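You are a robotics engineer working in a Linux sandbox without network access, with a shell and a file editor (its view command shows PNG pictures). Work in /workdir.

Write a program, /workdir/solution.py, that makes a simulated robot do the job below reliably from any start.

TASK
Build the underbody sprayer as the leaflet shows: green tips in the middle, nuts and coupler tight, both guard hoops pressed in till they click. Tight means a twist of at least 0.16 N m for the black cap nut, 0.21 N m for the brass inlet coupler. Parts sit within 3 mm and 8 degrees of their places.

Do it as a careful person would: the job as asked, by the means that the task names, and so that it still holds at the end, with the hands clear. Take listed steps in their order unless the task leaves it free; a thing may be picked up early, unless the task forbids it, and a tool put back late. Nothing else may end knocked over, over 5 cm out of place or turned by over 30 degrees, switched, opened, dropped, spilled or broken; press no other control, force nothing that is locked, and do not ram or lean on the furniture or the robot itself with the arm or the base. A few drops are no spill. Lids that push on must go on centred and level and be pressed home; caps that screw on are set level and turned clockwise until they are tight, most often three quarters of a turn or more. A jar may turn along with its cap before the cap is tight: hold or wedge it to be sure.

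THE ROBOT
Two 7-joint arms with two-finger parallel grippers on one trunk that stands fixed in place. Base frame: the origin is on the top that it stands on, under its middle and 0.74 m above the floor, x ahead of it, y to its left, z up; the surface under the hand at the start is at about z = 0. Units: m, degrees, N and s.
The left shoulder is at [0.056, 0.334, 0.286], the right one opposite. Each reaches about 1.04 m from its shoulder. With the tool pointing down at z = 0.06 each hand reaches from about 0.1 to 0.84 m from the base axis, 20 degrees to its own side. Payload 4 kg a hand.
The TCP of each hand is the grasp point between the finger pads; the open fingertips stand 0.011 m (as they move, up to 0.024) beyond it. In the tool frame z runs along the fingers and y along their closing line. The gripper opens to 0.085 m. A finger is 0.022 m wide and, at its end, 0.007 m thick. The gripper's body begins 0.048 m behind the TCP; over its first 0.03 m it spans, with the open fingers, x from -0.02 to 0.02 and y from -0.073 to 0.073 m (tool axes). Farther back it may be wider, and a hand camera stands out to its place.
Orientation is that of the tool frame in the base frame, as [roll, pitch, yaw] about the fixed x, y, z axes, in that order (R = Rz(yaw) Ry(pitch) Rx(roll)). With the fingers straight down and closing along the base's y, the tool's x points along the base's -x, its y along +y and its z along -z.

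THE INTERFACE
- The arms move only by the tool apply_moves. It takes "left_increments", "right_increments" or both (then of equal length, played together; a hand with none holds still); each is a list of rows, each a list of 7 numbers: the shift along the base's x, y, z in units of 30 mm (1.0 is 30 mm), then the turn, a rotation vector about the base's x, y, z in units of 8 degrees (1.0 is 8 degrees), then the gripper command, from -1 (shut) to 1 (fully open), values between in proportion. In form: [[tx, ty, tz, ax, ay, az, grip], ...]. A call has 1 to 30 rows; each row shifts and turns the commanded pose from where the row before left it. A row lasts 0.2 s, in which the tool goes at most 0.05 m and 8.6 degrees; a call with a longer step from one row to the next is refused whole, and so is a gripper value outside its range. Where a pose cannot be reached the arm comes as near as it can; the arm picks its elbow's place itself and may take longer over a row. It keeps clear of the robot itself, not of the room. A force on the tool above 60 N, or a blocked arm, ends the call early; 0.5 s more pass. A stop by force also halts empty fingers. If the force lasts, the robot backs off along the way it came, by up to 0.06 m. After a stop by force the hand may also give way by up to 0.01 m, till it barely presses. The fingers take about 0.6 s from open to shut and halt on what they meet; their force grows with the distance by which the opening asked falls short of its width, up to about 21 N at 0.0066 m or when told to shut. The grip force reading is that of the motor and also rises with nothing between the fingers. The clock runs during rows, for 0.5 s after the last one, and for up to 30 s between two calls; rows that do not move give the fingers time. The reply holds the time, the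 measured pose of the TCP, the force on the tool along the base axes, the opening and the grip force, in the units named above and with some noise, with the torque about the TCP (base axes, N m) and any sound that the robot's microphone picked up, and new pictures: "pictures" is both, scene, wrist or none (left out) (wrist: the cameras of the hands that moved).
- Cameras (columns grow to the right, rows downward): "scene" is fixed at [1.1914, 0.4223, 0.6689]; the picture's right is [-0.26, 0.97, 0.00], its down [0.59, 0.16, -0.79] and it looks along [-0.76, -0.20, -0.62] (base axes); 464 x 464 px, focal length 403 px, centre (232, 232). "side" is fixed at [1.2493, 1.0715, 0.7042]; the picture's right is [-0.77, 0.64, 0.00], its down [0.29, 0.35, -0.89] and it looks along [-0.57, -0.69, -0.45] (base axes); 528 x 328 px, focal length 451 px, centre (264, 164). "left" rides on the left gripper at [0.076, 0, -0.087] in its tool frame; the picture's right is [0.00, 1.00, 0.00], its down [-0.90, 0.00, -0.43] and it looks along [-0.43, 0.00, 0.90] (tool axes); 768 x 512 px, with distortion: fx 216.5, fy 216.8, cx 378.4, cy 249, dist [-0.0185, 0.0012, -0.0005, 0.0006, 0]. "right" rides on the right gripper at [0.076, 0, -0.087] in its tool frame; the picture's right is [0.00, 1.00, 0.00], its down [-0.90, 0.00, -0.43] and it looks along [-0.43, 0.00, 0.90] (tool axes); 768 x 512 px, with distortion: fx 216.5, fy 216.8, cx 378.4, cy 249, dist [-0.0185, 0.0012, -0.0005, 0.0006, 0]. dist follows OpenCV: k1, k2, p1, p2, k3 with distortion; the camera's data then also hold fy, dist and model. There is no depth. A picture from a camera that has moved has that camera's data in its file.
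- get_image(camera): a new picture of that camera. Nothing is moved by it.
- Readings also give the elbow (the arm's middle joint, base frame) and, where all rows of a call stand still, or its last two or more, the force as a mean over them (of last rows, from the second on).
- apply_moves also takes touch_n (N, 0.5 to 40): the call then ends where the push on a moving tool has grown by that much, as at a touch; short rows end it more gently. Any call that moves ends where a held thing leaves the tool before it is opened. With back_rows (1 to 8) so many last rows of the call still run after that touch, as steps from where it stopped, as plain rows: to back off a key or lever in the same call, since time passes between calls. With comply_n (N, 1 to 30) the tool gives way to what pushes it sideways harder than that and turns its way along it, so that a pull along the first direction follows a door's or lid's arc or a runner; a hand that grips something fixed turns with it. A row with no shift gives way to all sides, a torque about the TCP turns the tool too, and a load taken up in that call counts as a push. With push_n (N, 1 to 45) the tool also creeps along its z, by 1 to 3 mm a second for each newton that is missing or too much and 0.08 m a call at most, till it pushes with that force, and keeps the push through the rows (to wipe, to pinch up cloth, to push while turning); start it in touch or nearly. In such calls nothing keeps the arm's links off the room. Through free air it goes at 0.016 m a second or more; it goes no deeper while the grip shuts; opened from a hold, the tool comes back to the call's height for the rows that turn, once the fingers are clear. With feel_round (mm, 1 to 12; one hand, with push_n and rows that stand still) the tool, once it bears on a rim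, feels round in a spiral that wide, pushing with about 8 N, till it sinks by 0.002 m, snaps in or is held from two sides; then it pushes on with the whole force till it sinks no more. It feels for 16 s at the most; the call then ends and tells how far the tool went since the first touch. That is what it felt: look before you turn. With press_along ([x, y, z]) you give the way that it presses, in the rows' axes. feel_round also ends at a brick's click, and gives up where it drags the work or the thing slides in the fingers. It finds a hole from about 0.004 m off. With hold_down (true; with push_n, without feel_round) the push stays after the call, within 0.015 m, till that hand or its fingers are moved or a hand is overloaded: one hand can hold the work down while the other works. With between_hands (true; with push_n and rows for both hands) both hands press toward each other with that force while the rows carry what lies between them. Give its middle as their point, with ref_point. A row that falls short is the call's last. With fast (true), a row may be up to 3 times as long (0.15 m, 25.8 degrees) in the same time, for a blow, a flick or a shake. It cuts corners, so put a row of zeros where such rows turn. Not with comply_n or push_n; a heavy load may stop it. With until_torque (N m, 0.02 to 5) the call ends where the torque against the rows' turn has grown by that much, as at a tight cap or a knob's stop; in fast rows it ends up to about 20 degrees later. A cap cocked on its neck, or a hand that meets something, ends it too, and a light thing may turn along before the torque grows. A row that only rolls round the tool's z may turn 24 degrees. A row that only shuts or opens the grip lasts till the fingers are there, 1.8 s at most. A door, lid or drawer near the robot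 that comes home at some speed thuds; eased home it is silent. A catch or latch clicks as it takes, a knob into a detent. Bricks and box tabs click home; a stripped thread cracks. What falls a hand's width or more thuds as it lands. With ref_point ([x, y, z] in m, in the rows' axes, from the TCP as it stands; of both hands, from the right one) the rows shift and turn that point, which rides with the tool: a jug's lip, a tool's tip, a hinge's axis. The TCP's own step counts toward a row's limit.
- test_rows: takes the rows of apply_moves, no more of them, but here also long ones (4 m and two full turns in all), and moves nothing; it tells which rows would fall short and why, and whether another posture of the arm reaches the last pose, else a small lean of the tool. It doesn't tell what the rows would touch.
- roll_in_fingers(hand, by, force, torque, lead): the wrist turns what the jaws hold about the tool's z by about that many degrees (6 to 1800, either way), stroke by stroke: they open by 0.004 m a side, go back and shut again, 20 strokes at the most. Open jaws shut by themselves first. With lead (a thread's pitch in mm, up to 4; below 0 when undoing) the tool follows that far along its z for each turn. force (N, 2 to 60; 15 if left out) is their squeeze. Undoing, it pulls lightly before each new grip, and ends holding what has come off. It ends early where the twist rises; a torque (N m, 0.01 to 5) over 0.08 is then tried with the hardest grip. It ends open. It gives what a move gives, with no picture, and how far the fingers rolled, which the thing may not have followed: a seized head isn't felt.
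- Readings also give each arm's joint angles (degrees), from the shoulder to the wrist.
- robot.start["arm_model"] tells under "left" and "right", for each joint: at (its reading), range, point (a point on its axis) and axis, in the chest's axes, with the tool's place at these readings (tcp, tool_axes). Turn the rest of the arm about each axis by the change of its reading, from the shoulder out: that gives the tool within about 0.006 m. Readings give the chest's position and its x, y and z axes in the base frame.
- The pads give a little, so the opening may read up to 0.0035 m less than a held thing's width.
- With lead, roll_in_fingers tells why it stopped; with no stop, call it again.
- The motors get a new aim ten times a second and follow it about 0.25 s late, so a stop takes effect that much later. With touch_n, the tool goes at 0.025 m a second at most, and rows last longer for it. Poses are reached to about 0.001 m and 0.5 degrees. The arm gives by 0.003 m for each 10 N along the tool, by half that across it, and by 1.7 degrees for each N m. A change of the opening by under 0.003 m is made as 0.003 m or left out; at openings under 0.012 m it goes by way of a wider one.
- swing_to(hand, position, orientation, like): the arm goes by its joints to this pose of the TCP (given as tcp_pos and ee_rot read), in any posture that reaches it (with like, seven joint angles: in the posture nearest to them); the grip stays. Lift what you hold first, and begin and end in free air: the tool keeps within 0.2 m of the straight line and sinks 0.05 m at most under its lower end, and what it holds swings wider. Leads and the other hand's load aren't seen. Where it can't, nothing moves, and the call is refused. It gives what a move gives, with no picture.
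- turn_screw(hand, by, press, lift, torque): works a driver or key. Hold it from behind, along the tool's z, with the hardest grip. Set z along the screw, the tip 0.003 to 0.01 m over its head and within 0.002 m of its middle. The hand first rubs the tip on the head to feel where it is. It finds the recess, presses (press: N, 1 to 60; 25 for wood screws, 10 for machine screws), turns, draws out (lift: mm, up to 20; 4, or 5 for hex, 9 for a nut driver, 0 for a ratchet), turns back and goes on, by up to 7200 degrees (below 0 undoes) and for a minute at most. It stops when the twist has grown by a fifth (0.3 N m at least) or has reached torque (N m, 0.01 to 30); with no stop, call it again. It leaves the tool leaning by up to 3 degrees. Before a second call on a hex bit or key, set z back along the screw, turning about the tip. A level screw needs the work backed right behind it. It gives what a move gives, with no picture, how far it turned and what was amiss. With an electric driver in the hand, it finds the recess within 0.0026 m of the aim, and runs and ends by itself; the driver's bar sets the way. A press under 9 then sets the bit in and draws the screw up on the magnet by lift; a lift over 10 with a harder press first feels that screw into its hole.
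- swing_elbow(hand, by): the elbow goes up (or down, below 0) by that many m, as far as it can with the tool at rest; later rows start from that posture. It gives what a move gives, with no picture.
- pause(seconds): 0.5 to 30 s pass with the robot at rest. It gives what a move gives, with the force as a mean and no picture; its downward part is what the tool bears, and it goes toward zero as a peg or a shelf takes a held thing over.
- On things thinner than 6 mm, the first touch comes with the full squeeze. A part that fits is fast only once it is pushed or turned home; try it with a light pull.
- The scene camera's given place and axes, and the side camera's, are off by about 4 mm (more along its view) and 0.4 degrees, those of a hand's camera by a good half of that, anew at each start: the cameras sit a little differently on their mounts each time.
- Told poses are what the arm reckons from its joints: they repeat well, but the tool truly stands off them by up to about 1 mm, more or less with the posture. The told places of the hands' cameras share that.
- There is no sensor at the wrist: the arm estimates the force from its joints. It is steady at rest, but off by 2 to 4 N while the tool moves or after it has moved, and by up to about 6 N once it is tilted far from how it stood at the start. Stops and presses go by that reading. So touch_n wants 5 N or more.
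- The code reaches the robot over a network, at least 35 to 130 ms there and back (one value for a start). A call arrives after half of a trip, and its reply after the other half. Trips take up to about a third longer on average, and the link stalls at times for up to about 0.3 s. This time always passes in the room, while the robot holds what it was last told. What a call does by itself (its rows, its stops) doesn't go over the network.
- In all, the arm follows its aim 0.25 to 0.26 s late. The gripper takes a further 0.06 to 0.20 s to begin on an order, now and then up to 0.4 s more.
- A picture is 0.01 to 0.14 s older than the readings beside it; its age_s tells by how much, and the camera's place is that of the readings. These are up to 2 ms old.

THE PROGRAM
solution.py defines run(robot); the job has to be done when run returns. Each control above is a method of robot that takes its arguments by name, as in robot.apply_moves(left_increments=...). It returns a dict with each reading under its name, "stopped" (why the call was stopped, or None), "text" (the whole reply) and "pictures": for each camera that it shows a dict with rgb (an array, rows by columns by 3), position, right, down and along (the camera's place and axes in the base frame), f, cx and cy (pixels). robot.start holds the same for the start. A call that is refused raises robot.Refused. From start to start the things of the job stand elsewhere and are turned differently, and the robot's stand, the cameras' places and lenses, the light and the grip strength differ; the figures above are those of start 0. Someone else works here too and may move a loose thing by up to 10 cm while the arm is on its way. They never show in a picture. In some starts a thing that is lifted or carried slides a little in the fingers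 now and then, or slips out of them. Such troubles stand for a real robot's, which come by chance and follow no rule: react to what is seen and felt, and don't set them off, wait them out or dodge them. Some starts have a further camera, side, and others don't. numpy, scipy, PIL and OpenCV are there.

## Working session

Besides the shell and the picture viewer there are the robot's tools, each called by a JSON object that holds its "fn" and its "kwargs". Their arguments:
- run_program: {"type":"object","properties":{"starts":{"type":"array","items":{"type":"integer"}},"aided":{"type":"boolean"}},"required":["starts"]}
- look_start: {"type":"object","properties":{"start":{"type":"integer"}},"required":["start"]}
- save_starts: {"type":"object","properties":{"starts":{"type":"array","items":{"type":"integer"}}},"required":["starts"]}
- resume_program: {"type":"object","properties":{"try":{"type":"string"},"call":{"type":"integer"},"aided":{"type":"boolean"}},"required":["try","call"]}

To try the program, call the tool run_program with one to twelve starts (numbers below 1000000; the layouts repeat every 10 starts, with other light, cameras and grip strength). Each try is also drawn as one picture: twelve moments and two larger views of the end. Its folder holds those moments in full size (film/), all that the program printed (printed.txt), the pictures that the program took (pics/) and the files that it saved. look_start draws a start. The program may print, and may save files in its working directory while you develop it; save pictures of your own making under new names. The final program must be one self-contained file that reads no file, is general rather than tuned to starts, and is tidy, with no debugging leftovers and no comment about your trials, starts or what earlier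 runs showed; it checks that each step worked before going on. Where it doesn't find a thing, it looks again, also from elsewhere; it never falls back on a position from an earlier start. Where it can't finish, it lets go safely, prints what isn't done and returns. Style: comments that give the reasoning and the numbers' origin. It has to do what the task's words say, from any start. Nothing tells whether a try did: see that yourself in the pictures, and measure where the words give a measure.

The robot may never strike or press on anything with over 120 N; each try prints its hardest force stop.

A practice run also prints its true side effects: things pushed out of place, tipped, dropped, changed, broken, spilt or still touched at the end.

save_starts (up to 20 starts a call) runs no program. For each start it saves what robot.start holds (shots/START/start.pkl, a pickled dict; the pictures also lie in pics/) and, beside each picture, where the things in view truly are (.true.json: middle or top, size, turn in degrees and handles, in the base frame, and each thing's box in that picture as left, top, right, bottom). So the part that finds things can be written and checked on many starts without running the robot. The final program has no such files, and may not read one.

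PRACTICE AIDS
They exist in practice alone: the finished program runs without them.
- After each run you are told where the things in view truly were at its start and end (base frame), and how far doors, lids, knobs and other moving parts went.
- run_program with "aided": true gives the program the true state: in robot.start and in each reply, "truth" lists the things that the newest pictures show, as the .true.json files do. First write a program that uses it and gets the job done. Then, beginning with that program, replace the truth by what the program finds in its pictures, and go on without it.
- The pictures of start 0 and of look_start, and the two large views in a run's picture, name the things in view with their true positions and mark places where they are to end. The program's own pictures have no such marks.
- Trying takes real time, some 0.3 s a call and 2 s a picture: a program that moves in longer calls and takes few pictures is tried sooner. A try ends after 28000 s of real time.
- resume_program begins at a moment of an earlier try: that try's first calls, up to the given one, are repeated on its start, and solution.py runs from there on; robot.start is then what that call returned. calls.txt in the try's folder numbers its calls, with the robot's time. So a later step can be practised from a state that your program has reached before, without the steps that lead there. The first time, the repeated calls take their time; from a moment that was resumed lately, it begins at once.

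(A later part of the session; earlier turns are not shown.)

{"fn": "run_program", "kwargs": {"starts": [20,21,22,23,24,25,26,27,28,29], "aided": true}}

```text
start 20: the program ran to its end; ended at 37 s after 24 calls; force stops 0; side effects: none; picture: runs/006_start20/film.png
truly, at the start (base frame, m): spray bar middle [0.39, 0.21, 0.039], turned 179.0 degrees; blue strainer middle [0.767, 0.335, 0.016], turned 61.0 degrees; yellow spray tip middle [0.722, 0.274, 0.016], turned -90.0 degrees; blue strainer middle [0.665, 0.332, 0.016], turned 132.0 degrees; green spray tip middle [0.722, 0.222, 0.016], turned -90.0 degrees; blue strainer middle [0.776, 0.191, 0.02], turned -173.0 degrees; green spray tip middle [0.756, 0.086, 0.015], turned -4.0 degrees; blue strainer middle [0.765, 0.246, 0.02], turned 151.0 degrees; yellow spray tip middle [0.722, 0.17, 0.016], turned -90.0 degrees; red strainer middle [0.759, 0.003, 0.016], turned 93.0 degrees; black cap nut middle [0.666, 0.274, 0.017], turned -90.0 degrees; black cap nut middle [0.716, 0.338, 0.013], turned 39.0 degrees; black cap nut middle [0.651, 0.195, 0.017], turned -46.0 degrees; black cap nut middle [0.666, 0.118, 0.017], turned -90.0 degrees; brass inlet coupler middle [0.565, 0.037, 0.016], turned -64.0 degrees; orange guard hoop middle [0.137, 0.177, 0.053], turned -175.0 degrees
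truly, at the end (base frame, m): spray bar middle [0.39, 0.21, 0.039], turned 179.0 degrees; blue strainer middle [0.767, 0.335, 0.016], turned 61.0 degrees; yellow spray tip middle [0.722, 0.274, 0.016], turned -90.0 degrees; blue strainer middle [0.665, 0.332, 0.016], turned 132.0 degrees; green spray tip middle [0.722, 0.222, 0.016], turned -90.0 degrees; blue strainer middle [0.776, 0.191, 0.02], turned -173.0 degrees; green spray tip middle [0.756, 0.086, 0.015], turned -4.0 degrees; blue strainer middle [0.765, 0.246, 0.02], turned 151.0 degrees; yellow spray tip middle [0.722, 0.17, 0.016], turned -90.0 degrees; red strainer middle [0.759, 0.003, 0.016], turned 93.0 degrees; black cap nut middle [0.666, 0.274, 0.017], turned -90.0 degrees; black cap nut middle [0.716, 0.338, 0.013], turned 39.0 degrees; black cap nut middle [0.651, 0.195, 0.017], turned -46.0 degrees; black cap nut middle [0.666, 0.118, 0.017], turned -90.0 degrees; brass inlet coupler middle [0.565, 0.037, 0.016], turned -64.0 degrees; orange guard hoop middle [0.137, 0.177, 0.053], turned -175.0 degrees
ow a turn about the tool's z of: [200.0, -140.0]
go t 14.7 p [0.3906, 0.2305, 0.2002] r [179.7, 0.1, -75.0] F [0.3, -1.2, 0.2] M [0.0, 0.05, 0.11] w 0.0851 gf 0.0 J [12.6, 13.0, -4.6, 113.4, 1.2, 54.0, 57.2] STOP None
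     > left joints allow a turn about the tool's z of: [200.0, -310.0]
go t 17.6 p [0.39, 0.2291, 0.2005] r [179.9, -15.1, 0.5] F [-0.4, -1.1, 0.2] M [0.12, -0.02, -0.02] w 0.0851 gf 0.1 J [24.9, 4.2, 3.3, 126.7, 9.2, 35.3, -29.0] STOP None
     > left joints allow a turn about the tool's z of: [210.0, -150.0]
go t 20.4 p [0.3897, 0.2308, 0.1993] r [-179.6, 0.0, 74.8] F [-0.4, -1.2, -0.2] M [0.32, -0.18, 0.04] w 0.0851 gf 0.1 J [29.4, 12.8, 15.5, 114.1, -4.1, 54.0, -86.6] STOP None
     > left joints allow a turn about the tool's z of: [340.0, -160.0]
go t 23.3 p [0.6818, 0.2393, 0.1699] r [179.9, -14.7, -0.6] F [-1.0, 0.3, -0.4] M [-0.05, -0.06, -0.07] w 0.0851 gf 0.1 J [8.1, 39.9, -2.0, 76.6, 4.6, 49.1, -11.5] STOP None
     > left joints allow a turn about the tool's z of: [220.0, -200.0]
go t 25.9 p [0.6811, 0.0601, 0.17] r [-180.0, -15.3, 0.3] F [0.4, -0.1, -0.1] M [0.14, -0.09, -0.01] w 0.0851 gf 0.2 J [27.3, 46.9, 1.8, 62.6, 6.5, 57.0, -29.4] STOP None
     > left joints allow a turn about the tool's z of: [230.0, -170.0]
go t 27.6 p [0.7499, 0.0052, 0.0823] r [-179.8, -21.8, -10.0] F [-0.6, -0.8, -0.3] M [0.15, -0.1, -0.01] w 0.0505 gf 0.0 J [28.0, 60.1, 0.4, 53.4, 8.8, 46.0, -22.8] STOP None
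     > left joints allow a turn about the tool's z of: [220.0, -180.0]
go t 30.3 p [0.5625, 0.0366, 0.0832] r [179.8, -8.2, -9.8] F [1.2, 1.3, 0.3] M [-0.13, 0.11, -0.11] w 0.0505 gf 0.1 J [30.5, 44.6, -2.1, 84.1, 6.2, 43.8, -26.3] STOP None
     > left joints allow a turn about the tool's z of: [240.0, -190.0]
go t 33.0 p [0.6627, 0.2747, 0.084] r [179.8, -8.0, -10.1] F [0.1, -0.5, -0.8] M [0.22, -0.07, 0.0] w 0.0505 gf 0.0 J [1.1, 47.2, -6.5, 78.6, 5.4, 46.6, 1.5] STOP None
     > left joints allow a turn about the tool's z of: [210.0, -220.0]
go t 34.4 p [0.7136, 0.2755, 0.0832] r [-180.0, -21.9, -9.7] F [-0.5, 0.0, 0.0] M [-0.04, -0.15, 0.06] w 0.0505 gf 0.1 J [-0.3, 46.6, -6.7, 84.6, 5.6, 27.3, 1.8] STOP None
     > left joints allow a turn about the tool's z of: [220.0, -230.0]
go t 36.6 p [0.5003, 0.2003, 0.199] r [180.0, -0.4, -0.1] F [-0.2, -0.4, -0.4] M [0.17, -0.15, -0.05] w 0.0851 gf 0.1 J [13.9, 26.0, -3.5, 93.8, 1.9, 59.9, -17.9] STOP None
     > left joints allow a turn about the tool's z of: [250.0, -220.0]
wall 91.83662962913513

start 21: the program ran to its end; ended at 40 s after 26 calls; force stops 0; side effects: none; picture: runs/006_start21/film.png
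truly, at the start (base frame, m): spray bar middle [0.405, 0.18, 0.039], turned -179.0 degrees; blue strainer middle [0.778, 0.274, 0.02], turned -90.0 degrees; yellow spray tip middle [0.743, 0.34, 0.011], turned 161.0 degrees; blue strainer middle [0.64, 0.23, 0.02], turned 53.0 degrees; green spray tip middle [0.734, 0.243, 0.012], turned -154.0 degrees; blue strainer middle [0.781, 0.328, 0.016], turned -93.0 degrees; green spray tip middle [0.743, 0.102, 0.015], turned 158.0 degrees; blue strainer middle [0.756, 0.181, 0.02], turned 62.0 degrees; yellow spray tip middle [0.722, 0.17, 0.016], turned -90.0 degrees; red strainer middle [0.769, -0.004, 0.016], turned -65.0 degrees; black cap nut middle [0.635, 0.343, 0.013], turned 124.0 degrees; black cap nut middle [0.652, 0.285, 0.017], turned 163.0 degrees; black cap nut middle [0.666, 0.17, 0.017], turned -90.0 degrees; black cap nut middle [0.666, 0.118, 0.017], turned -90.0 degrees; brass inlet coupler middle [0.571, 0.063, 0.016], turned 113.0 degrees; orange guard hoop middle [0.138, 0.147, 0.053], turned 171.0 degrees
truly, at the end (base frame, m): spray bar middle [0.405, 0.18, 0.039], turned -179.0 degrees; blue strainer middle [0.778, 0.274, 0.02], turned -90.0 degrees; yellow spray tip middle [0.743, 0.34, 0.011], turned 161.0 degrees; blue strainer middle [0.64, 0.23, 0.02], turned 53.0 degrees; green spray tip middle [0.734, 0.243, 0.012], turned -154.0 degrees; blue strainer middle [0.781, 0.328, 0.016], turned -93.0 degrees; green spray tip middle [0.743, 0.102, 0.015], turned 158.0 degrees; blue strainer middle [0.756, 0.181, 0.02], turned 62.0 degrees; yellow spray tip middle [0.722, 0.17, 0.016], turned -90.0 degrees; red strainer middle [0.769, -0.004, 0.016], turned -65.0 degrees; black cap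 nut middle [0.635, 0.343, 0.013], turned 124.0 degrees; black cap nut middle [0.652, 0.285, 0.017], turned 163.0 degrees; black cap nut middle [0.666, 0.17, 0.017], turned -90.0 degrees; black cap nut middle [0.666, 0.118, 0.017], turned -90.0 degrees; brass inlet coupler middle [0.571, 0.063, 0.016], turned 113.0 degrees; orange guard hoop middle [0.138, 0.147, 0.053], turned 171.0 degrees
bout the tool's z of: [190.0, -300.0]
go t 19.7 p [0.405, 0.2, 0.2001] r [179.8, -15.2, 0.2] F [0.4, 0.3, -1.5] M [0.0, -0.04, -0.03] w 0.0853 gf 0.1 J [22.0, 7.7, -4.3, 122.8, 12.0, 36.4, -35.3] STOP None
     > left joints allow a turn about the tool's z of: [270.0, -150.0]
go t 22.9 p [0.4043, 0.2006, 0.2003] r [-179.8, 0.0, 75.4] F [0.0, -0.2, 0.3] M [-0.01, -0.02, -0.04] w 0.0853 gf 0.0 J [25.8, 15.4, 6.8, 110.0, -2.2, 55.0, -93.4] STOP None
     > left joints allow a turn about the tool's z of: [340.0, -90.0]
go t 26.0 p [0.6991, 0.2395, 0.1701] r [-179.7, -14.7, -0.6] F [0.1, -0.9, -0.2] M [0.25, -0.08, -0.02] w 0.0853 gf 0.0 J [4.8, 42.4, -8.3, 72.0, 10.7, 51.8, -15.3] STOP None
     > left joints allow a turn about the tool's z of: [220.0, -200.0]
go t 27.9 p [0.6985, 0.0599, 0.1701] r [-179.7, -15.3, -0.1] F [2.0, 1.4, -1.1] M [-0.08, 0.21, 0.0] w 0.0853 gf 0.0 J [24.0, 49.4, -4.5, 57.6, 12.0, 59.9, -31.2] STOP None
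     > left joints allow a turn about the tool's z of: [230.0, -170.0]
go t 29.9 p [0.7595, -0.0021, 0.0821] r [179.6, -21.8, -9.7] F [0.1, -1.2, -1.0] M [0.23, -0.13, 0.05] w 0.0504 gf 0.0 J [25.9, 62.1, -5.2, 49.3, 14.5, 48.5, -25.4] STOP None
     > left joints allow a turn about the tool's z of: [220.0, -170.0]
go t 32.2 p [0.5673, 0.0625, 0.085] r [-179.9, -8.4, -9.9] F [1.1, 0.0, -0.7] M [0.02, 0.09, -0.13] w 0.0504 gf 0.1 J [24.0, 43.9, -8.9, 86.0, 13.4, 43.3, -29.3] STOP None
     > left joints allow a turn about the tool's z of: [240.0, -200.0]
go t 34.6 p [0.7249, 0.2449, 0.0806] r [179.7, -21.6, -10.0] F [-0.4, -0.9, -1.6] M [0.13, -0.2, 0.16] w 0.0504 gf 0.1 J [-0.4, 49.0, -12.4, 80.8, 15.1, 29.9, -7.6] STOP None
     > left joints allow a turn about the tool's z of: [220.0, -220.0]
go t 36.3 p [0.7345, 0.341, 0.083] r [179.9, -21.9, -10.1] F [0.6, -0.2, -2.1] M [0.08, -0.09, 0.03] w 0.0504 gf 0.0 J [-12.4, 50.0, -16.7, 79.3, 14.5, 31.2, 2.9] STOP None
     > left joints allow a turn about the tool's z of: [210.0, -230.0]
go t 37.9 p [0.6309, 0.3443, 0.0846] r [-179.5, -8.4, -10.2] F [0.9, -0.9, -1.8] M [0.2, 0.09, -0.01] w 0.0504 gf 0.0 J [-12.1, 44.5, -16.7, 86.8, 15.6, 42.6, 0.2] STOP None
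     > left joints allow a turn about the tool's z of: [210.0, -230.0]
go t 40.1 p [0.5005, 0.1993, 0.1999] r [179.9, 0.0, 0.3] F [0.1, 0.7, -1.0] M [-0.12, 0.07, -0.14] w 0.0853 gf 0.1 J [5.2, 27.3, -16.3, 92.7, 8.4, 61.1, -24.2] STOP None
     > left joints allow a turn about the tool's z of: [250.0, -220.0]
wall 105.57744669914246

start 22: the program ran to its end; ended at 35 s after 24 calls; force stops 0; side effects: none; picture: runs/006_start22/film.png
truly, at the start (base frame, m): spray bar middle [0.392, 0.236, 0.039], turned 18.0 degrees; blue strainer middle [0.778, 0.274, 0.02], turned -90.0 degrees; yellow spray tip middle [0.722, 0.274, 0.016], turned -90.0 degrees; blue strainer middle [0.739, 0.342, 0.016], turned -130.0 degrees; green spray tip middle [0.722, 0.222, 0.016], turned -90.0 degrees; blue strainer middle [0.778, 0.17, 0.02], turned -90.0 degrees; green spray tip middle [0.722, 0.118, 0.016], turned -90.0 degrees; blue strainer middle [0.778, 0.118, 0.02], turned -90.0 degrees; yellow spray tip middle [0.722, 0.17, 0.016], turned -90.0 degrees; red strainer middle [0.755, 0.043, 0.02], turned -135.0 degrees; black cap nut middle [0.666, 0.274, 0.017], turned -90.0 degrees; black cap nut middle [0.666, 0.326, 0.013], turned -90.0 degrees; black cap nut middle [0.666, 0.17, 0.017], turned -90.0 degrees; black cap nut middle [0.666, 0.118, 0.017], turned -90.0 degrees; brass inlet coupler middle [0.595, 0.031, 0.016], turned -23.0 degrees; orange guard hoop middle [0.14, 0.162, 0.053], turned 177.0 degrees
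truly, at the end (base frame, m): spray bar middle [0.392, 0.236, 0.039], turned 18.0 degrees; blue strainer middle [0.778, 0.274, 0.02], turned -90.0 degrees; yellow spray tip middle [0.722, 0.274, 0.016], turned -90.0 degrees; blue strainer middle [0.739, 0.342, 0.016], turned -130.0 degrees; green spray tip middle [0.722, 0.222, 0.016], turned -90.0 degrees; blue strainer middle [0.778, 0.17, 0.02], turned -90.0 degrees; green spray tip middle [0.722, 0.118, 0.016], turned -90.0 degrees; blue strainer middle [0.778, 0.118, 0.02], turned -90.0 degrees; yellow spray tip middle [0.722, 0.17, 0.016], turned -90.0 degrees; red strainer middle [0.755, 0.043, 0.02], turned -135.0 degrees; black cap nut middle [0.666, 0.274, 0.017], turned -90.0 degrees; black cap nut middle [0.666, 0.326, 0.013], turned -90.0 degrees; black cap nut middle [0.666, 0.17, 0.017], turned -90.0 degrees; black cap nut middle [0.666, 0.118, 0.017], turned -90.0 degrees; brass inlet coupler middle [0.595, 0.031, 0.016], turned -23.0 degrees; orange guard hoop middle [0.14, 0.162, 0.053], turned 177.0 degrees
ft joints allow a turn about the tool's z of: [200.0, -140.0]
go t 14.7 p [0.3925, 0.2564, 0.2003] r [180.0, 0.1, -74.6] F [0.0, -1.6, 1.6] M [0.31, 0.05, 0.17] w 0.0852 gf 0.1 J [10.4, 12.2, -2.4, 114.4, 0.8, 53.5, 61.5] STOP None
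     > left joints allow a turn about the tool's z of: [120.0, -250.0]
go t 17.5 p [0.3913, 0.255, 0.2004] r [179.9, -15.0, -0.4] F [2.7, -2.3, 0.7] M [0.18, 0.48, 0.01] w 0.0852 gf 0.0 J [20.3, 3.3, 4.5, 127.8, 6.4, 34.6, -20.3] STOP None
     > left joints allow a turn about the tool's z of: [200.0, -150.0]
go t 20.4 p [0.3928, 0.2567, 0.201] r [179.9, 0.2, 75.4] F [0.4, -1.2, 1.2] M [0.13, 0.21, 0.14] w 0.0852 gf 0.0 J [22.9, 11.9, 12.9, 114.8, -3.5, 53.6, -83.5] STOP None
     > left joints allow a turn about the tool's z of: [340.0, -100.0]
go t 23.2 p [0.6825, 0.2404, 0.1697] r [-179.4, -14.9, 0.0] F [1.1, -1.9, 2.7] M [0.37, 0.27, 0.3] w 0.0852 gf 0.0 J [7.5, 40.0, -3.6, 76.6, 7.3, 49.1, -14.2] STOP None
     > left joints allow a turn about the tool's z of: [220.0, -200.0]
go t 25.0 p [0.6809, 0.0599, 0.1698] r [-179.9, -15.2, -0.1] F [3.5, -1.2, 1.6] M [0.15, 0.63, 0.05] w 0.0852 gf 0.0 J [26.3, 46.9, -0.5, 62.5, 8.6, 57.2, -30.3] STOP None
     > left joints allow a turn about the tool's z of: [230.0, -170.0]
go t 26.6 p [0.5922, 0.0306, 0.0844] r [179.7, -8.1, -9.8] F [2.2, -1.3, 1.2] M [0.02, 0.42, 0.03] w 0.0504 gf 0.0 J [28.0, 47.8, -4.7, 76.9, 8.2, 48.0, -26.2] STOP None
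     > left joints allow a turn about the tool's z of: [230.0, -190.0]
go t 28.4 p [0.7459, 0.0453, 0.0812] r [-180.0, -21.6, -10.2] F [1.7, -3.1, 2.4] M [0.47, 0.44, 0.3] w 0.0504 gf 0.1 J [23.7, 57.2, -2.2, 60.3, 10.7, 42.0, -21.0] STOP None
     > left joints allow a turn about the tool's z of: [220.0, -190.0]
go t 30.6 p [0.6618, 0.2746, 0.0851] r [179.9, -8.7, -10.0] F [1.8, -2.1, 0.9] M [0.26, 0.36, 0.15] w 0.0504 gf 0.0 J [-0.2, 46.8, -8.9, 79.7, 7.9, 45.4, -0.5] STOP None
     > left joints allow a turn about the tool's z of: [210.0, -220.0]
go t 32.6 p [0.714, 0.2759, 0.0811] r [-179.9, -21.8, -10.1] F [2.4, -3.0, 2.1] M [0.35, 0.53, 0.36] w 0.0504 gf 0.0 J [-1.5, 47.1, -8.8, 84.4, 8.6, 27.3, -0.1] STOP None
     > left joints allow a turn about the tool's z of: [220.0, -230.0]
go t 34.8 p [0.4995, 0.2001, 0.2003] r [-179.9, -0.3, 0.1] F [0.8, -2.4, -0.3] M [0.43, -0.03, 0.12] w 0.0852 gf 0.0 J [12.2, 26.1, -6.2, 93.5, 3.4, 60.4, -19.5] STOP None
     > left joints allow a turn about the tool's z of: [250.0, -220.0]
wall 88.9904625415802

start 23: the program ran to its end; ended at 40 s after 26 calls; force stops 0; side effects: none; picture: runs/006_start23/film.png
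truly, at the start (base frame, m): spray bar middle [0.41, 0.117, 0.039], turned -177.0 degrees; blue strainer middle [0.752, 0.263, 0.02], turned 4.0 degrees; yellow spray tip middle [0.714, 0.279, 0.015], turned -168.0 degrees; blue strainer middle [0.778, 0.216, 0.02], turned -88.0 degrees; green spray tip middle [0.722, 0.214, 0.016], turned -88.0 degrees; blue strainer middle [0.78, 0.164, 0.02], turned -88.0 degrees; green spray tip middle [0.756, 0.053, 0.015], turned 22.0 degrees; blue strainer middle [0.781, 0.112, 0.02], turned -88.0 degrees; yellow spray tip middle [0.724, 0.162, 0.016], turned -88.0 degrees; red strainer middle [0.778, 0.326, 0.016], turned 24.0 degrees; black cap nut middle [0.664, 0.264, 0.017], turned -88.0 degrees; black cap nut middle [0.666, 0.212, 0.017], turned -88.0 degrees; black cap nut middle [0.668, 0.16, 0.017], turned -88.0 degrees; black cap nut middle [0.669, 0.108, 0.017], turned -88.0 degrees; brass inlet coupler middle [0.684, 0.005, 0.017], turned -97.0 degrees; orange guard hoop middle [0.144, 0.173, 0.053], turned -167.0 degrees
truly, at the end (base frame, m): spray bar middle [0.41, 0.117, 0.039], turned -177.0 degrees; blue strainer middle [0.752, 0.263, 0.02], turned 4.0 degrees; yellow spray tip middle [0.714, 0.279, 0.015], turned -168.0 degrees; blue strainer middle [0.778, 0.216, 0.02], turned -88.0 degrees; green spray tip middle [0.722, 0.214, 0.016], turned -88.0 degrees; blue strainer middle [0.78, 0.164, 0.02], turned -88.0 degrees; green spray tip middle [0.756, 0.053, 0.015], turned 22.0 degrees; blue strainer middle [0.781, 0.112, 0.02], turned -88.0 degrees; yellow spray tip middle [0.724, 0.162, 0.016], turned -88.0 degrees; red strainer middle [0.778, 0.326, 0.016], turned 24.0 degrees; black cap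 nut middle [0.664, 0.264, 0.017], turned -88.0 degrees; black cap nut middle [0.666, 0.212, 0.017], turned -88.0 degrees; black cap nut middle [0.668, 0.16, 0.017], turned -88.0 degrees; black cap nut middle [0.669, 0.108, 0.017], turned -88.0 degrees; brass inlet coupler middle [0.684, 0.005, 0.017], turned -97.0 degrees; orange guard hoop middle [0.144, 0.173, 0.053], turned -167.0 degrees
 about the tool's z of: [200.0, -290.0]
go t 20.5 p [0.4095, 0.1364, 0.1988] r [180.0, -15.3, 0.3] F [0.8, 0.9, 2.2] M [-0.11, 0.32, -0.12] w 0.0853 gf 0.0 J [29.9, 12.4, -6.9, 117.2, 16.8, 39.4, -48.7] STOP None
     > left joints allow a turn about the tool's z of: [270.0, -210.0]
go t 23.4 p [0.4108, 0.1382, 0.2] r [-179.6, 0.1, 74.7] F [1.3, -0.6, 2.6] M [-0.03, 0.26, -0.06] w 0.0853 gf 0.0 J [32.4, 19.2, 5.4, 104.3, -2.4, 56.9, -100.7] STOP None
     > left joints allow a turn about the tool's z of: [350.0, -140.0]
go t 26.3 p [0.6832, 0.2397, 0.1706] r [179.7, -14.8, 0.1] F [-0.6, 0.7, 2.3] M [-0.37, -0.01, -0.07] w 0.0853 gf 0.1 J [4.0, 40.3, -9.3, 76.2, 11.0, 49.5, -16.5] STOP None
     > left joints allow a turn about the tool's z of: [220.0, -200.0]
go t 28.2 p [0.6833, 0.061, 0.1699] r [-179.9, -15.1, 0.2] F [1.1, -0.7, 1.2] M [0.01, 0.11, -0.08] w 0.0853 gf 0.1 J [23.2, 47.6, -6.7, 61.7, 14.1, 58.2, -33.5] STOP None
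     > left joints allow a turn about the tool's z of: [230.0, -170.0]
go t 29.9 p [0.6799, 0.005, 0.0831] r [179.9, -8.1, -10.3] F [1.1, 0.1, 0.6] M [0.03, 0.1, -0.15] w 0.0504 gf 0.0 J [24.9, 60.3, -10.4, 50.1, 13.1, 62.8, -24.4] STOP None
     > left joints allow a turn about the tool's z of: [220.0, -170.0]
go t 33.0 p [0.6611, 0.2636, 0.0844] r [-180.0, -8.1, -9.9] F [-0.4, 0.0, 3.0] M [0.05, -0.01, -0.08] w 0.0504 gf 0.0 J [-1.7, 47.8, -14.0, 78.7, 13.7, 47.0, -5.9] STOP None
     > left joints allow a turn about the tool's z of: [210.0, -220.0]
go t 35.2 p [0.7046, 0.2821, 0.0819] r [179.9, -21.9, -10.0] F [0.5, -1.5, 2.5] M [0.05, 0.23, 0.14] w 0.0504 gf 0.0 J [-5.2, 46.5, -13.6, 86.7, 15.5, 26.5, -4.9] STOP None
     > left joints allow a turn about the tool's z of: [220.0, -230.0]
go t 36.4 p [0.7055, 0.2807, 0.0818] r [-179.6, -22.0, -10.2] F [1.5, -0.1, 1.4] M [-0.16, 0.25, -0.11] w 0.0504 gf 0.0 J [-4.3, 46.4, -12.9, 86.6, 15.8, 26.4, -5.6] STOP None
     > left joints allow a turn about the tool's z of: [220.0, -230.0]
go t 37.6 p [0.7687, 0.3263, 0.082] r [179.7, -21.8, -10.1] F [1.6, -0.3, 2.3] M [-0.01, 0.22, 0.04] w 0.0504 gf 0.0 J [-10.0, 53.9, -16.7, 70.4, 14.6, 36.0, 2.5] STOP None
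     > left joints allow a turn about the tool's z of: [200.0, -220.0]
go t 40.4 p [0.4992, 0.2002, 0.2011] r [-179.8, -0.4, 0.0] F [1.0, -0.2, 0.8] M [0.01, 0.34, -0.07] w 0.0853 gf 0.1 J [6.0, 26.8, -15.5, 93.3, 8.3, 60.7, -23.9] STOP None
     > left joints allow a turn about the tool's z of: [250.0, -220.0]
wall 92.23102307319641

start 24: the program ran to its end; ended at 39 s after 24 calls; force stops 0; side effects: none; picture: runs/006_start24/film.png
truly, at the start (base frame, m): spray bar middle [0.408, 0.186, 0.039], turned -9.0 degrees; blue strainer middle [0.787, 0.338, 0.016], turned -14.0 degrees; yellow spray tip middle [0.747, 0.317, 0.011], turned 8.0 degrees; blue strainer middle [0.75, 0.256, 0.02], turned -116.0 degrees; green spray tip middle [0.722, 0.222, 0.016], turned -90.0 degrees; blue strainer middle [0.769, 0.134, 0.02], turned -27.0 degrees; green spray tip middle [0.722, 0.118, 0.016], turned -90.0 degrees; blue strainer middle [0.635, 0.321, 0.016], turned -28.0 degrees; yellow spray tip middle [0.722, 0.17, 0.016], turned -90.0 degrees; red strainer middle [0.788, 0.006, 0.016], turned 8.0 degrees; black cap nut middle [0.666, 0.274, 0.017], turned -90.0 degrees; black cap nut middle [0.666, 0.222, 0.017], turned -90.0 degrees; black cap nut middle [0.666, 0.17, 0.017], turned -90.0 degrees; black cap nut middle [0.666, 0.118, 0.017], turned -90.0 degrees; brass inlet coupler middle [0.665, -0.078, 0.016], turned -24.0 degrees; orange guard hoop middle [0.154, 0.162, 0.053], turned 173.0 degrees
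truly, at the end (base frame, m): spray bar middle [0.408, 0.186, 0.039], turned -9.0 degrees; blue strainer middle [0.787, 0.338, 0.016], turned -14.0 degrees; yellow spray tip middle [0.747, 0.317, 0.011], turned 8.0 degrees; blue strainer middle [0.75, 0.256, 0.02], turned -116.0 degrees; green spray tip middle [0.722, 0.222, 0.016], turned -90.0 degrees; blue strainer middle [0.769, 0.134, 0.02], turned -27.0 degrees; green spray tip middle [0.722, 0.118, 0.016], turned -90.0 degrees; blue strainer middle [0.635, 0.321, 0.016], turned -28.0 degrees; yellow spray tip middle [0.722, 0.17, 0.016], turned -90.0 degrees; red strainer middle [0.788, 0.006, 0.016], turned 8.0 degrees; black cap nut middle [0.666, 0.274, 0.017], turned -90.0 degrees; black cap nut middle [0.666, 0.222, 0.017], turned -90.0 degrees; black cap nut middle [0.666, 0.17, 0.017], turned -90.0 degrees; black cap nut middle [0.666, 0.118, 0.017], turned -90.0 degrees; brass inlet coupler middle [0.665, -0.078, 0.016], turned -24.0 degrees; orange guard hoop middle [0.154, 0.162, 0.053], turned 173.0 degrees
w a turn about the tool's z of: [200.0, -140.0]
go t 14.9 p [0.4079, 0.2063, 0.2004] r [-180.0, 0.5, -75.0] F [-0.8, 0.0, -0.3] M [-0.05, -0.03, -0.05] w 0.0851 gf 0.0 J [13.0, 16.1, -8.4, 109.2, 3.2, 55.2, 52.1] STOP None
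     > left joints allow a turn about the tool's z of: [190.0, -300.0]
go t 17.8 p [0.4083, 0.2059, 0.2007] r [179.5, -15.2, 0.3] F [0.1, 0.4, -0.4] M [-0.15, 0.12, -0.15] w 0.0851 gf 0.1 J [27.6, 7.3, 3.8, 123.1, 8.9, 35.9, -30.8] STOP None
     > left joints allow a turn about the tool's z of: [270.0, -150.0]
go t 20.8 p [0.4079, 0.2059, 0.1986] r [-179.8, 0.3, 75.1] F [0.1, 0.2, 1.1] M [-0.05, 0.1, -0.17] w 0.0851 gf 0.0 J [30.8, 15.7, 14.5, 110.2, -5.1, 54.9, -89.0] STOP None
     > left joints allow a turn about the tool's z of: [340.0, -150.0]
go t 24.5 p [0.6814, 0.2387, 0.1715] r [-179.8, -15.0, -0.2] F [-0.1, -0.2, -1.5] M [-0.1, -0.15, -0.28] w 0.0851 gf 0.2 J [9.2, 39.5, -0.5, 76.9, 3.9, 48.9, -11.6] STOP None
     > left joints allow a turn about the tool's z of: [220.0, -200.0]
go t 27.2 p [0.6828, 0.0629, 0.1684] r [179.9, -15.2, 0.0] F [-0.4, -0.3, 0.6] M [-0.06, 0.08, -0.04] w 0.0851 gf 0.1 J [27.3, 46.9, 2.6, 62.8, 5.5, 56.7, -28.2] STOP None
     > left joints allow a turn about the tool's z of: [230.0, -170.0]
go t 29.9 p [0.6613, -0.0785, 0.0849] r [-179.8, -7.9, -10.0] F [0.1, 0.1, -0.2] M [-0.08, -0.03, -0.14] w 0.0504 gf 0.0 J [35.4, 65.4, -0.5, 37.5, 4.3, 70.2, -26.9] STOP None
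     > left joints allow a turn about the tool's z of: [210.0, -160.0]
go t 31.7 p [0.78, 0.0078, 0.0817] r [179.9, -21.7, -10.1] F [-1.1, -0.5, 0.2] M [0.11, 0.09, -0.1] w 0.0504 gf 0.0 J [26.5, 64.4, 0.8, 43.9, 6.6, 50.9, -19.4] STOP None
     > left joints allow a turn about the tool's z of: [210.0, -170.0]
go t 34.2 p [0.6623, 0.2741, 0.0853] r [179.9, -8.6, -10.1] F [-0.6, 0.0, 0.0] M [-0.1, -0.11, -0.18] w 0.0504 gf 0.1 J [1.5, 46.7, -5.8, 79.5, 4.7, 45.5, 2.0] STOP None
     > left joints allow a turn about the tool's z of: [210.0, -220.0]
go t 35.7 p [0.7382, 0.3176, 0.0812] r [179.9, -21.7, -9.8] F [0.0, 1.3, 0.6] M [-0.19, 0.14, -0.16] w 0.0504 gf 0.0 J [-5.3, 49.5, -8.2, 78.7, 4.1, 30.8, 7.8] STOP None
     > left joints allow a turn about the tool's z of: [210.0, -230.0]
go t 39.0 p [0.4999, 0.2007, 0.2] r [-179.8, 0.0, 0.2] F [0.0, 0.1, 0.6] M [-0.05, -0.03, -0.08] w 0.0851 gf 0.0 J [14.3, 26.2, -3.0, 93.2, 1.8, 60.7, -18.1] STOP None
     > left joints allow a turn about the tool's z of: [250.0, -220.0]
wall 74.41067171096802

start 25: the program ran to its end; ended at 36 s after 24 calls; force stops 0; side effects: none; picture: runs/006_start25/film.png
truly, at the start (base frame, m): spray bar middle [0.401, 0.284, 0.039], turned 9.0 degrees; blue strainer middle [0.684, 0.216, 0.02], turned 35.0 degrees; yellow spray tip middle [0.722, 0.274, 0.016], turned -90.0 degrees; blue strainer middle [0.728, 0.321, 0.016], turned -60.0 degrees; green spray tip middle [0.754, 0.215, 0.015], turned -86.0 degrees; blue strainer middle [0.77, 0.155, 0.02], turned 90.0 degrees; green spray tip middle [0.722, 0.118, 0.016], turned -90.0 degrees; blue strainer middle [0.778, 0.118, 0.02], turned -90.0 degrees; yellow spray tip middle [0.722, 0.17, 0.016],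 turned -90.0 degrees; red strainer middle [0.778, 0.066, 0.02], turned -90.0 degrees; black cap nut middle [0.666, 0.274, 0.017], turned -90.0 degrees; black cap nut middle [0.674, 0.339, 0.013], turned 132.0 degrees; black cap nut middle [0.666, 0.17, 0.017], turned -90.0 degrees; black cap nut middle [0.666, 0.118, 0.017], turned -90.0 degrees; brass inlet coupler middle [0.693, -0.069, 0.016], turned -95.0 degrees; orange guard hoop middle [0.139, 0.176, 0.053], turned 174.0 degrees
truly, at the end (base frame, m): spray bar middle [0.401, 0.284, 0.039], turned 9.0 degrees; blue strainer middle [0.684, 0.216, 0.02], turned 35.0 degrees; yellow spray tip middle [0.722, 0.274, 0.016], turned -90.0 degrees; blue strainer middle [0.728, 0.321, 0.016], turned -60.0 degrees; green spray tip middle [0.754, 0.215, 0.015], turned -86.0 degrees; blue strainer middle [0.77, 0.155, 0.02], turned 90.0 degrees; green spray tip middle [0.722, 0.118, 0.016], turned -90.0 degrees; blue strainer middle [0.778, 0.118, 0.02], turned -90.0 degrees; yellow spray tip middle [0.722, 0.17, 0.016], turned -90.0 degrees; red strainer middle [0.778, 0.066, 0.02], turned -90.0 degrees; black cap nut middle [0.666, 0.274, 0.017], turned -90.0 degrees; black cap nut middle [0.674, 0.339, 0.013], turned 132.0 degrees; black cap nut middle [0.666, 0.17, 0.017], turned -90.0 degrees; black cap nut middle [0.666, 0.118, 0.017], turned -90.0 degrees; brass inlet coupler middle [0.693, -0.069, 0.016], turned -95.0 degrees; orange guard hoop middle [0.139, 0.176, 0.053], turned 174.0 degrees
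w a turn about the tool's z of: [200.0, -140.0]
go t 15.5 p [0.4025, 0.3039, 0.2002] r [179.7, 0.1, -75.1] F [-0.5, -1.0, 2.2] M [0.16, 0.01, 0.04] w 0.0852 gf 0.2 J [18.0, 12.7, 16.7, 114.2, -4.5, 54.1, 76.1] STOP None
     > left joints allow a turn about the tool's z of: [110.0, -320.0]
go t 18.4 p [0.4002, 0.3037, 0.2003] r [179.8, -15.0, 0.2] F [-0.6, -0.7, 2.2] M [0.21, -0.03, -0.03] w 0.0852 gf 0.0 J [27.4, 2.9, 23.4, 128.4, -0.5, 34.0, -4.1] STOP None
     > left joints allow a turn about the tool's z of: [180.0, -170.0]
go t 21.1 p [0.4012, 0.3043, 0.2004] r [-179.9, -0.1, 75.1] F [0.9, -1.1, 2.5] M [0.22, 0.15, 0.01] w 0.0852 gf 0.0 J [34.1, 13.5, 36.4, 115.1, -9.7, 54.4, -67.9] STOP None
     > left joints allow a turn about the tool's z of: [260.0, -170.0]
go t 23.9 p [0.6826, 0.2404, 0.1696] r [-179.7, -14.7, -0.1] F [0.2, -1.6, 3.3] M [0.08, 0.22, 0.07] w 0.0852 gf 0.1 J [16.1, 40.0, 12.1, 76.7, -7.2, 49.5, -3.7] STOP None
     > left joints allow a turn about the tool's z of: [220.0, -200.0]
go t 25.7 p [0.6816, 0.0593, 0.1706] r [-179.8, -14.9, 0.1] F [0.1, -0.5, 1.3] M [0.04, 0.12, 0.14] w 0.0852 gf 0.0 J [33.9, 47.5, 16.1, 62.1, -6.5, 57.9, -21.6] STOP None
     > left joints allow a turn about the tool's z of: [230.0, -180.0]
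go t 27.4 p [0.6894, -0.0678, 0.0838] r [179.9, -8.3, -10.1] F [1.7, -1.4, 1.8] M [0.1, 0.28, 0.03] w 0.0504 gf 0.1 J [36.1, 68.7, 11.6, 30.3, -8.1, 73.7, -20.8] STOP None
     > left joints allow a turn about the tool's z of: [200.0, -160.0]
go t 29.8 p [0.7687, 0.0664, 0.0811] r [179.8, -21.9, -10.1] F [-0.3, -0.4, 3.7] M [0.08, 0.17, 0.1] w 0.0504 gf 0.0 J [26.4, 58.7, 10.5, 57.4, -6.7, 43.0, -8.4] STOP None
     > left joints allow a turn about the tool's z of: [210.0, -190.0]
go t 31.8 p [0.6625, 0.2744, 0.0842] r [179.7, -8.5, -9.8] F [0.6, -1.7, 0.9] M [0.43, 0.22, -0.11] w 0.0504 gf 0.0 J [8.0, 46.5, 6.1, 79.7, -7.8, 45.8, 10.7] STOP None
     > left joints allow a turn about the tool's z of: [210.0, -220.0]
go t 33.7 p [0.7137, 0.2756, 0.0826] r [-179.7, -21.7, -10.0] F [-1.2, -1.3, 2.0] M [0.15, -0.03, 0.06] w 0.0504 gf 0.1 J [5.6, 46.3, 3.3, 84.7, -9.6, 27.7, 13.8] STOP None
     > left joints allow a turn about the tool's z of: [210.0, -230.0]
go t 36.1 p [0.4998, 0.2005, 0.2003] r [179.9, 0.1, -0.2] F [1.2, -0.3, 0.5] M [0.13, 0.17, -0.07] w 0.0852 gf 0.0 J [23.7, 26.1, 11.0, 93.5, -5.6, 61.0, -10.8] STOP None
     > left joints allow a turn about the tool's z of: [250.0, -220.0]
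wall 83.59739089012146

start 26: the program ran to its end; ended at 36 s after 26 calls; force stops 0; side effects: none; picture: runs/006_start26/film.png
truly, at the start (base frame, m): spray bar middle [0.416, 0.072, 0.039], turned 176.0 degrees; blue strainer middle [0.706, 0.33, 0.016], turned 89.0 degrees; yellow spray tip middle [0.646, 0.341, 0.011], turned 131.0 degrees; blue strainer middle [0.778, 0.222, 0.02], turned -90.0 degrees; green spray tip middle [0.739, 0.242, 0.012], turned 155.0 degrees; blue strainer middle [0.778, 0.17, 0.02], turned -90.0 degrees; green spray tip middle [0.722, 0.119, 0.016], turned -90.0 degrees; blue strainer middle [0.762, 0.132, 0.02], turned -152.0 degrees; yellow spray tip middle [0.722, 0.17, 0.016], turned -90.0 degrees; red strainer middle [0.776, 0.091, 0.02], turned 32.0 degrees; black cap nut middle [0.666, 0.274, 0.017], turned -90.0 degrees; black cap nut middle [0.666, 0.222, 0.017], turned -90.0 degrees; black cap nut middle [0.666, 0.17, 0.017], turned -90.0 degrees; black cap nut middle [0.666, 0.118, 0.017], turned -90.0 degrees; brass inlet coupler middle [0.707, 0.091, 0.02], turned 123.0 degrees; orange guard hoop middle [0.153, 0.158, 0.053], turned -171.0 degrees
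truly, at the end (base frame, m): spray bar middle [0.416, 0.072, 0.039], turned 176.0 degrees; blue strainer middle [0.706, 0.33, 0.016], turned 89.0 degrees; yellow spray tip middle [0.646, 0.341, 0.011], turned 131.0 degrees; blue strainer middle [0.778, 0.222, 0.02], turned -90.0 degrees; green spray tip middle [0.739, 0.242, 0.012], turned 155.0 degrees; blue strainer middle [0.778, 0.17, 0.02], turned -90.0 degrees; green spray tip middle [0.722, 0.119, 0.016], turned -90.0 degrees; blue strainer middle [0.762, 0.132, 0.02], turned -152.0 degrees; yellow spray tip middle [0.722, 0.17, 0.016], turned -90.0 degrees; red strainer middle [0.776, 0.091, 0.02], turned 32.0 degrees; black cap nut middle [0.666, 0.274, 0.017], turned -90.0 degrees; black cap nut middle [0.666, 0.222, 0.017], turned -90.0 degrees; black cap nut middle [0.666, 0.17, 0.017], turned -90.0 degrees; black cap nut middle [0.666, 0.118, 0.017], turned -90.0 degrees; brass inlet coupler middle [0.707, 0.091, 0.02], turned 123.0 degrees; orange guard hoop middle [0.153, 0.158, 0.053], turned -171.0 degrees
bout the tool's z of: [200.0, -280.0]
go t 19.3 p [0.416, 0.0934, 0.2015] r [179.9, -15.2, 0.2] F [0.8, -0.5, 1.2] M [-0.02, 0.06, 0.13] w 0.0851 gf 0.0 J [36.0, 15.8, -5.5, 111.7, 17.1, 42.2, -53.0] STOP None
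     > left joints allow a turn about the tool's z of: [280.0, -200.0]
go t 22.2 p [0.4163, 0.0918, 0.1995] r [179.8, 0.2, 75.0] F [-0.5, -1.0, 0.8] M [0.13, -0.06, 0.15] w 0.0851 gf 0.0 J [38.8, 22.3, 7.3, 99.6, -3.4, 58.1, -105.2] STOP None
     > left joints allow a turn about the tool's z of: [350.0, -130.0]
go t 25.2 p [0.682, 0.2399, 0.1699] r [-179.7, -15.2, -0.4] F [0.5, -0.4, -1.0] M [0.06, -0.01, 0.1] w 0.0851 gf 0.0 J [5.1, 40.0, -7.8, 77.0, 10.6, 48.7, -16.1] STOP None
     > left joints allow a turn about the tool's z of: [220.0, -200.0]
go t 27.1 p [0.6821, 0.0597, 0.1703] r [-179.9, -15.0, 0.1] F [-0.3, 0.8, 1.7] M [-0.06, -0.11, 0.18] w 0.0851 gf 0.1 J [23.7, 47.5, -5.9, 61.6, 13.2, 58.3, -33.0] STOP None
     > left joints allow a turn about the tool's z of: [230.0, -170.0]
go t 28.5 p [0.698, 0.0925, 0.083] r [179.8, -22.0, -9.8] F [-0.7, -1.0, 0.5] M [0.17, -0.06, 0.21] w 0.0503 gf 0.0 J [18.8, 49.4, -6.5, 78.3, 17.6, 32.0, -25.6] STOP None
     > left joints allow a turn about the tool's z of: [230.0, -200.0]
go t 30.0 p [0.767, 0.0927, 0.0812] r [179.9, -21.7, -10.3] F [-0.1, 0.6, 0.5] M [0.0, -0.03, 0.28] w 0.0503 gf 0.1 J [16.1, 57.8, -8.9, 59.9, 16.2, 42.1, -19.2] STOP None
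     > left joints allow a turn about the tool's z of: [220.0, -190.0]
go t 31.6 p [0.7296, 0.2433, 0.0827] r [-179.9, -22.4, -10.3] F [-0.5, -0.6, 0.3] M [0.23, 0.12, 0.12] w 0.0503 gf 0.0 J [-0.1, 49.0, -12.4, 80.6, 16.1, 29.4, -8.5] STOP None
     > left joints allow a turn about the tool's z of: [220.0, -220.0]
go t 33.0 p [0.6634, 0.2747, 0.0842] r [-179.9, -8.2, -9.8] F [0.2, 0.3, -0.1] M [-0.07, -0.07, 0.17] w 0.0503 gf 0.0 J [-3.5, 48.1, -15.3, 78.4, 15.0, 47.2, -5.8] STOP None
     > left joints allow a turn about the tool's z of: [210.0, -220.0]
go t 34.2 p [0.6427, 0.3415, 0.0839] r [-180.0, -7.7, -9.9] F [-0.2, -1.3, 0.1] M [0.22, -0.02, 0.14] w 0.0503 gf 0.0 J [-11.3, 46.0, -16.3, 83.3, 14.6, 45.1, 0.8] STOP None
     > left joints allow a turn about the tool's z of: [210.0, -230.0]
go t 36.4 p [0.4993, 0.1996, 0.1992] r [-179.8, -0.1, 0.1] F [-0.2, 0.6, -1.1] M [0.05, -0.01, 0.01] w 0.0851 gf 0.1 J [5.9, 27.2, -15.6, 93.1, 8.3, 60.9, -24.1] STOP None
     > left joints allow a turn about the tool's z of: [250.0, -220.0]
wall 94.62786102294922

start 27: the program ran to its end; ended at 37 s after 24 calls; force stops 0; side effects: none; picture: runs/006_start27/film.png
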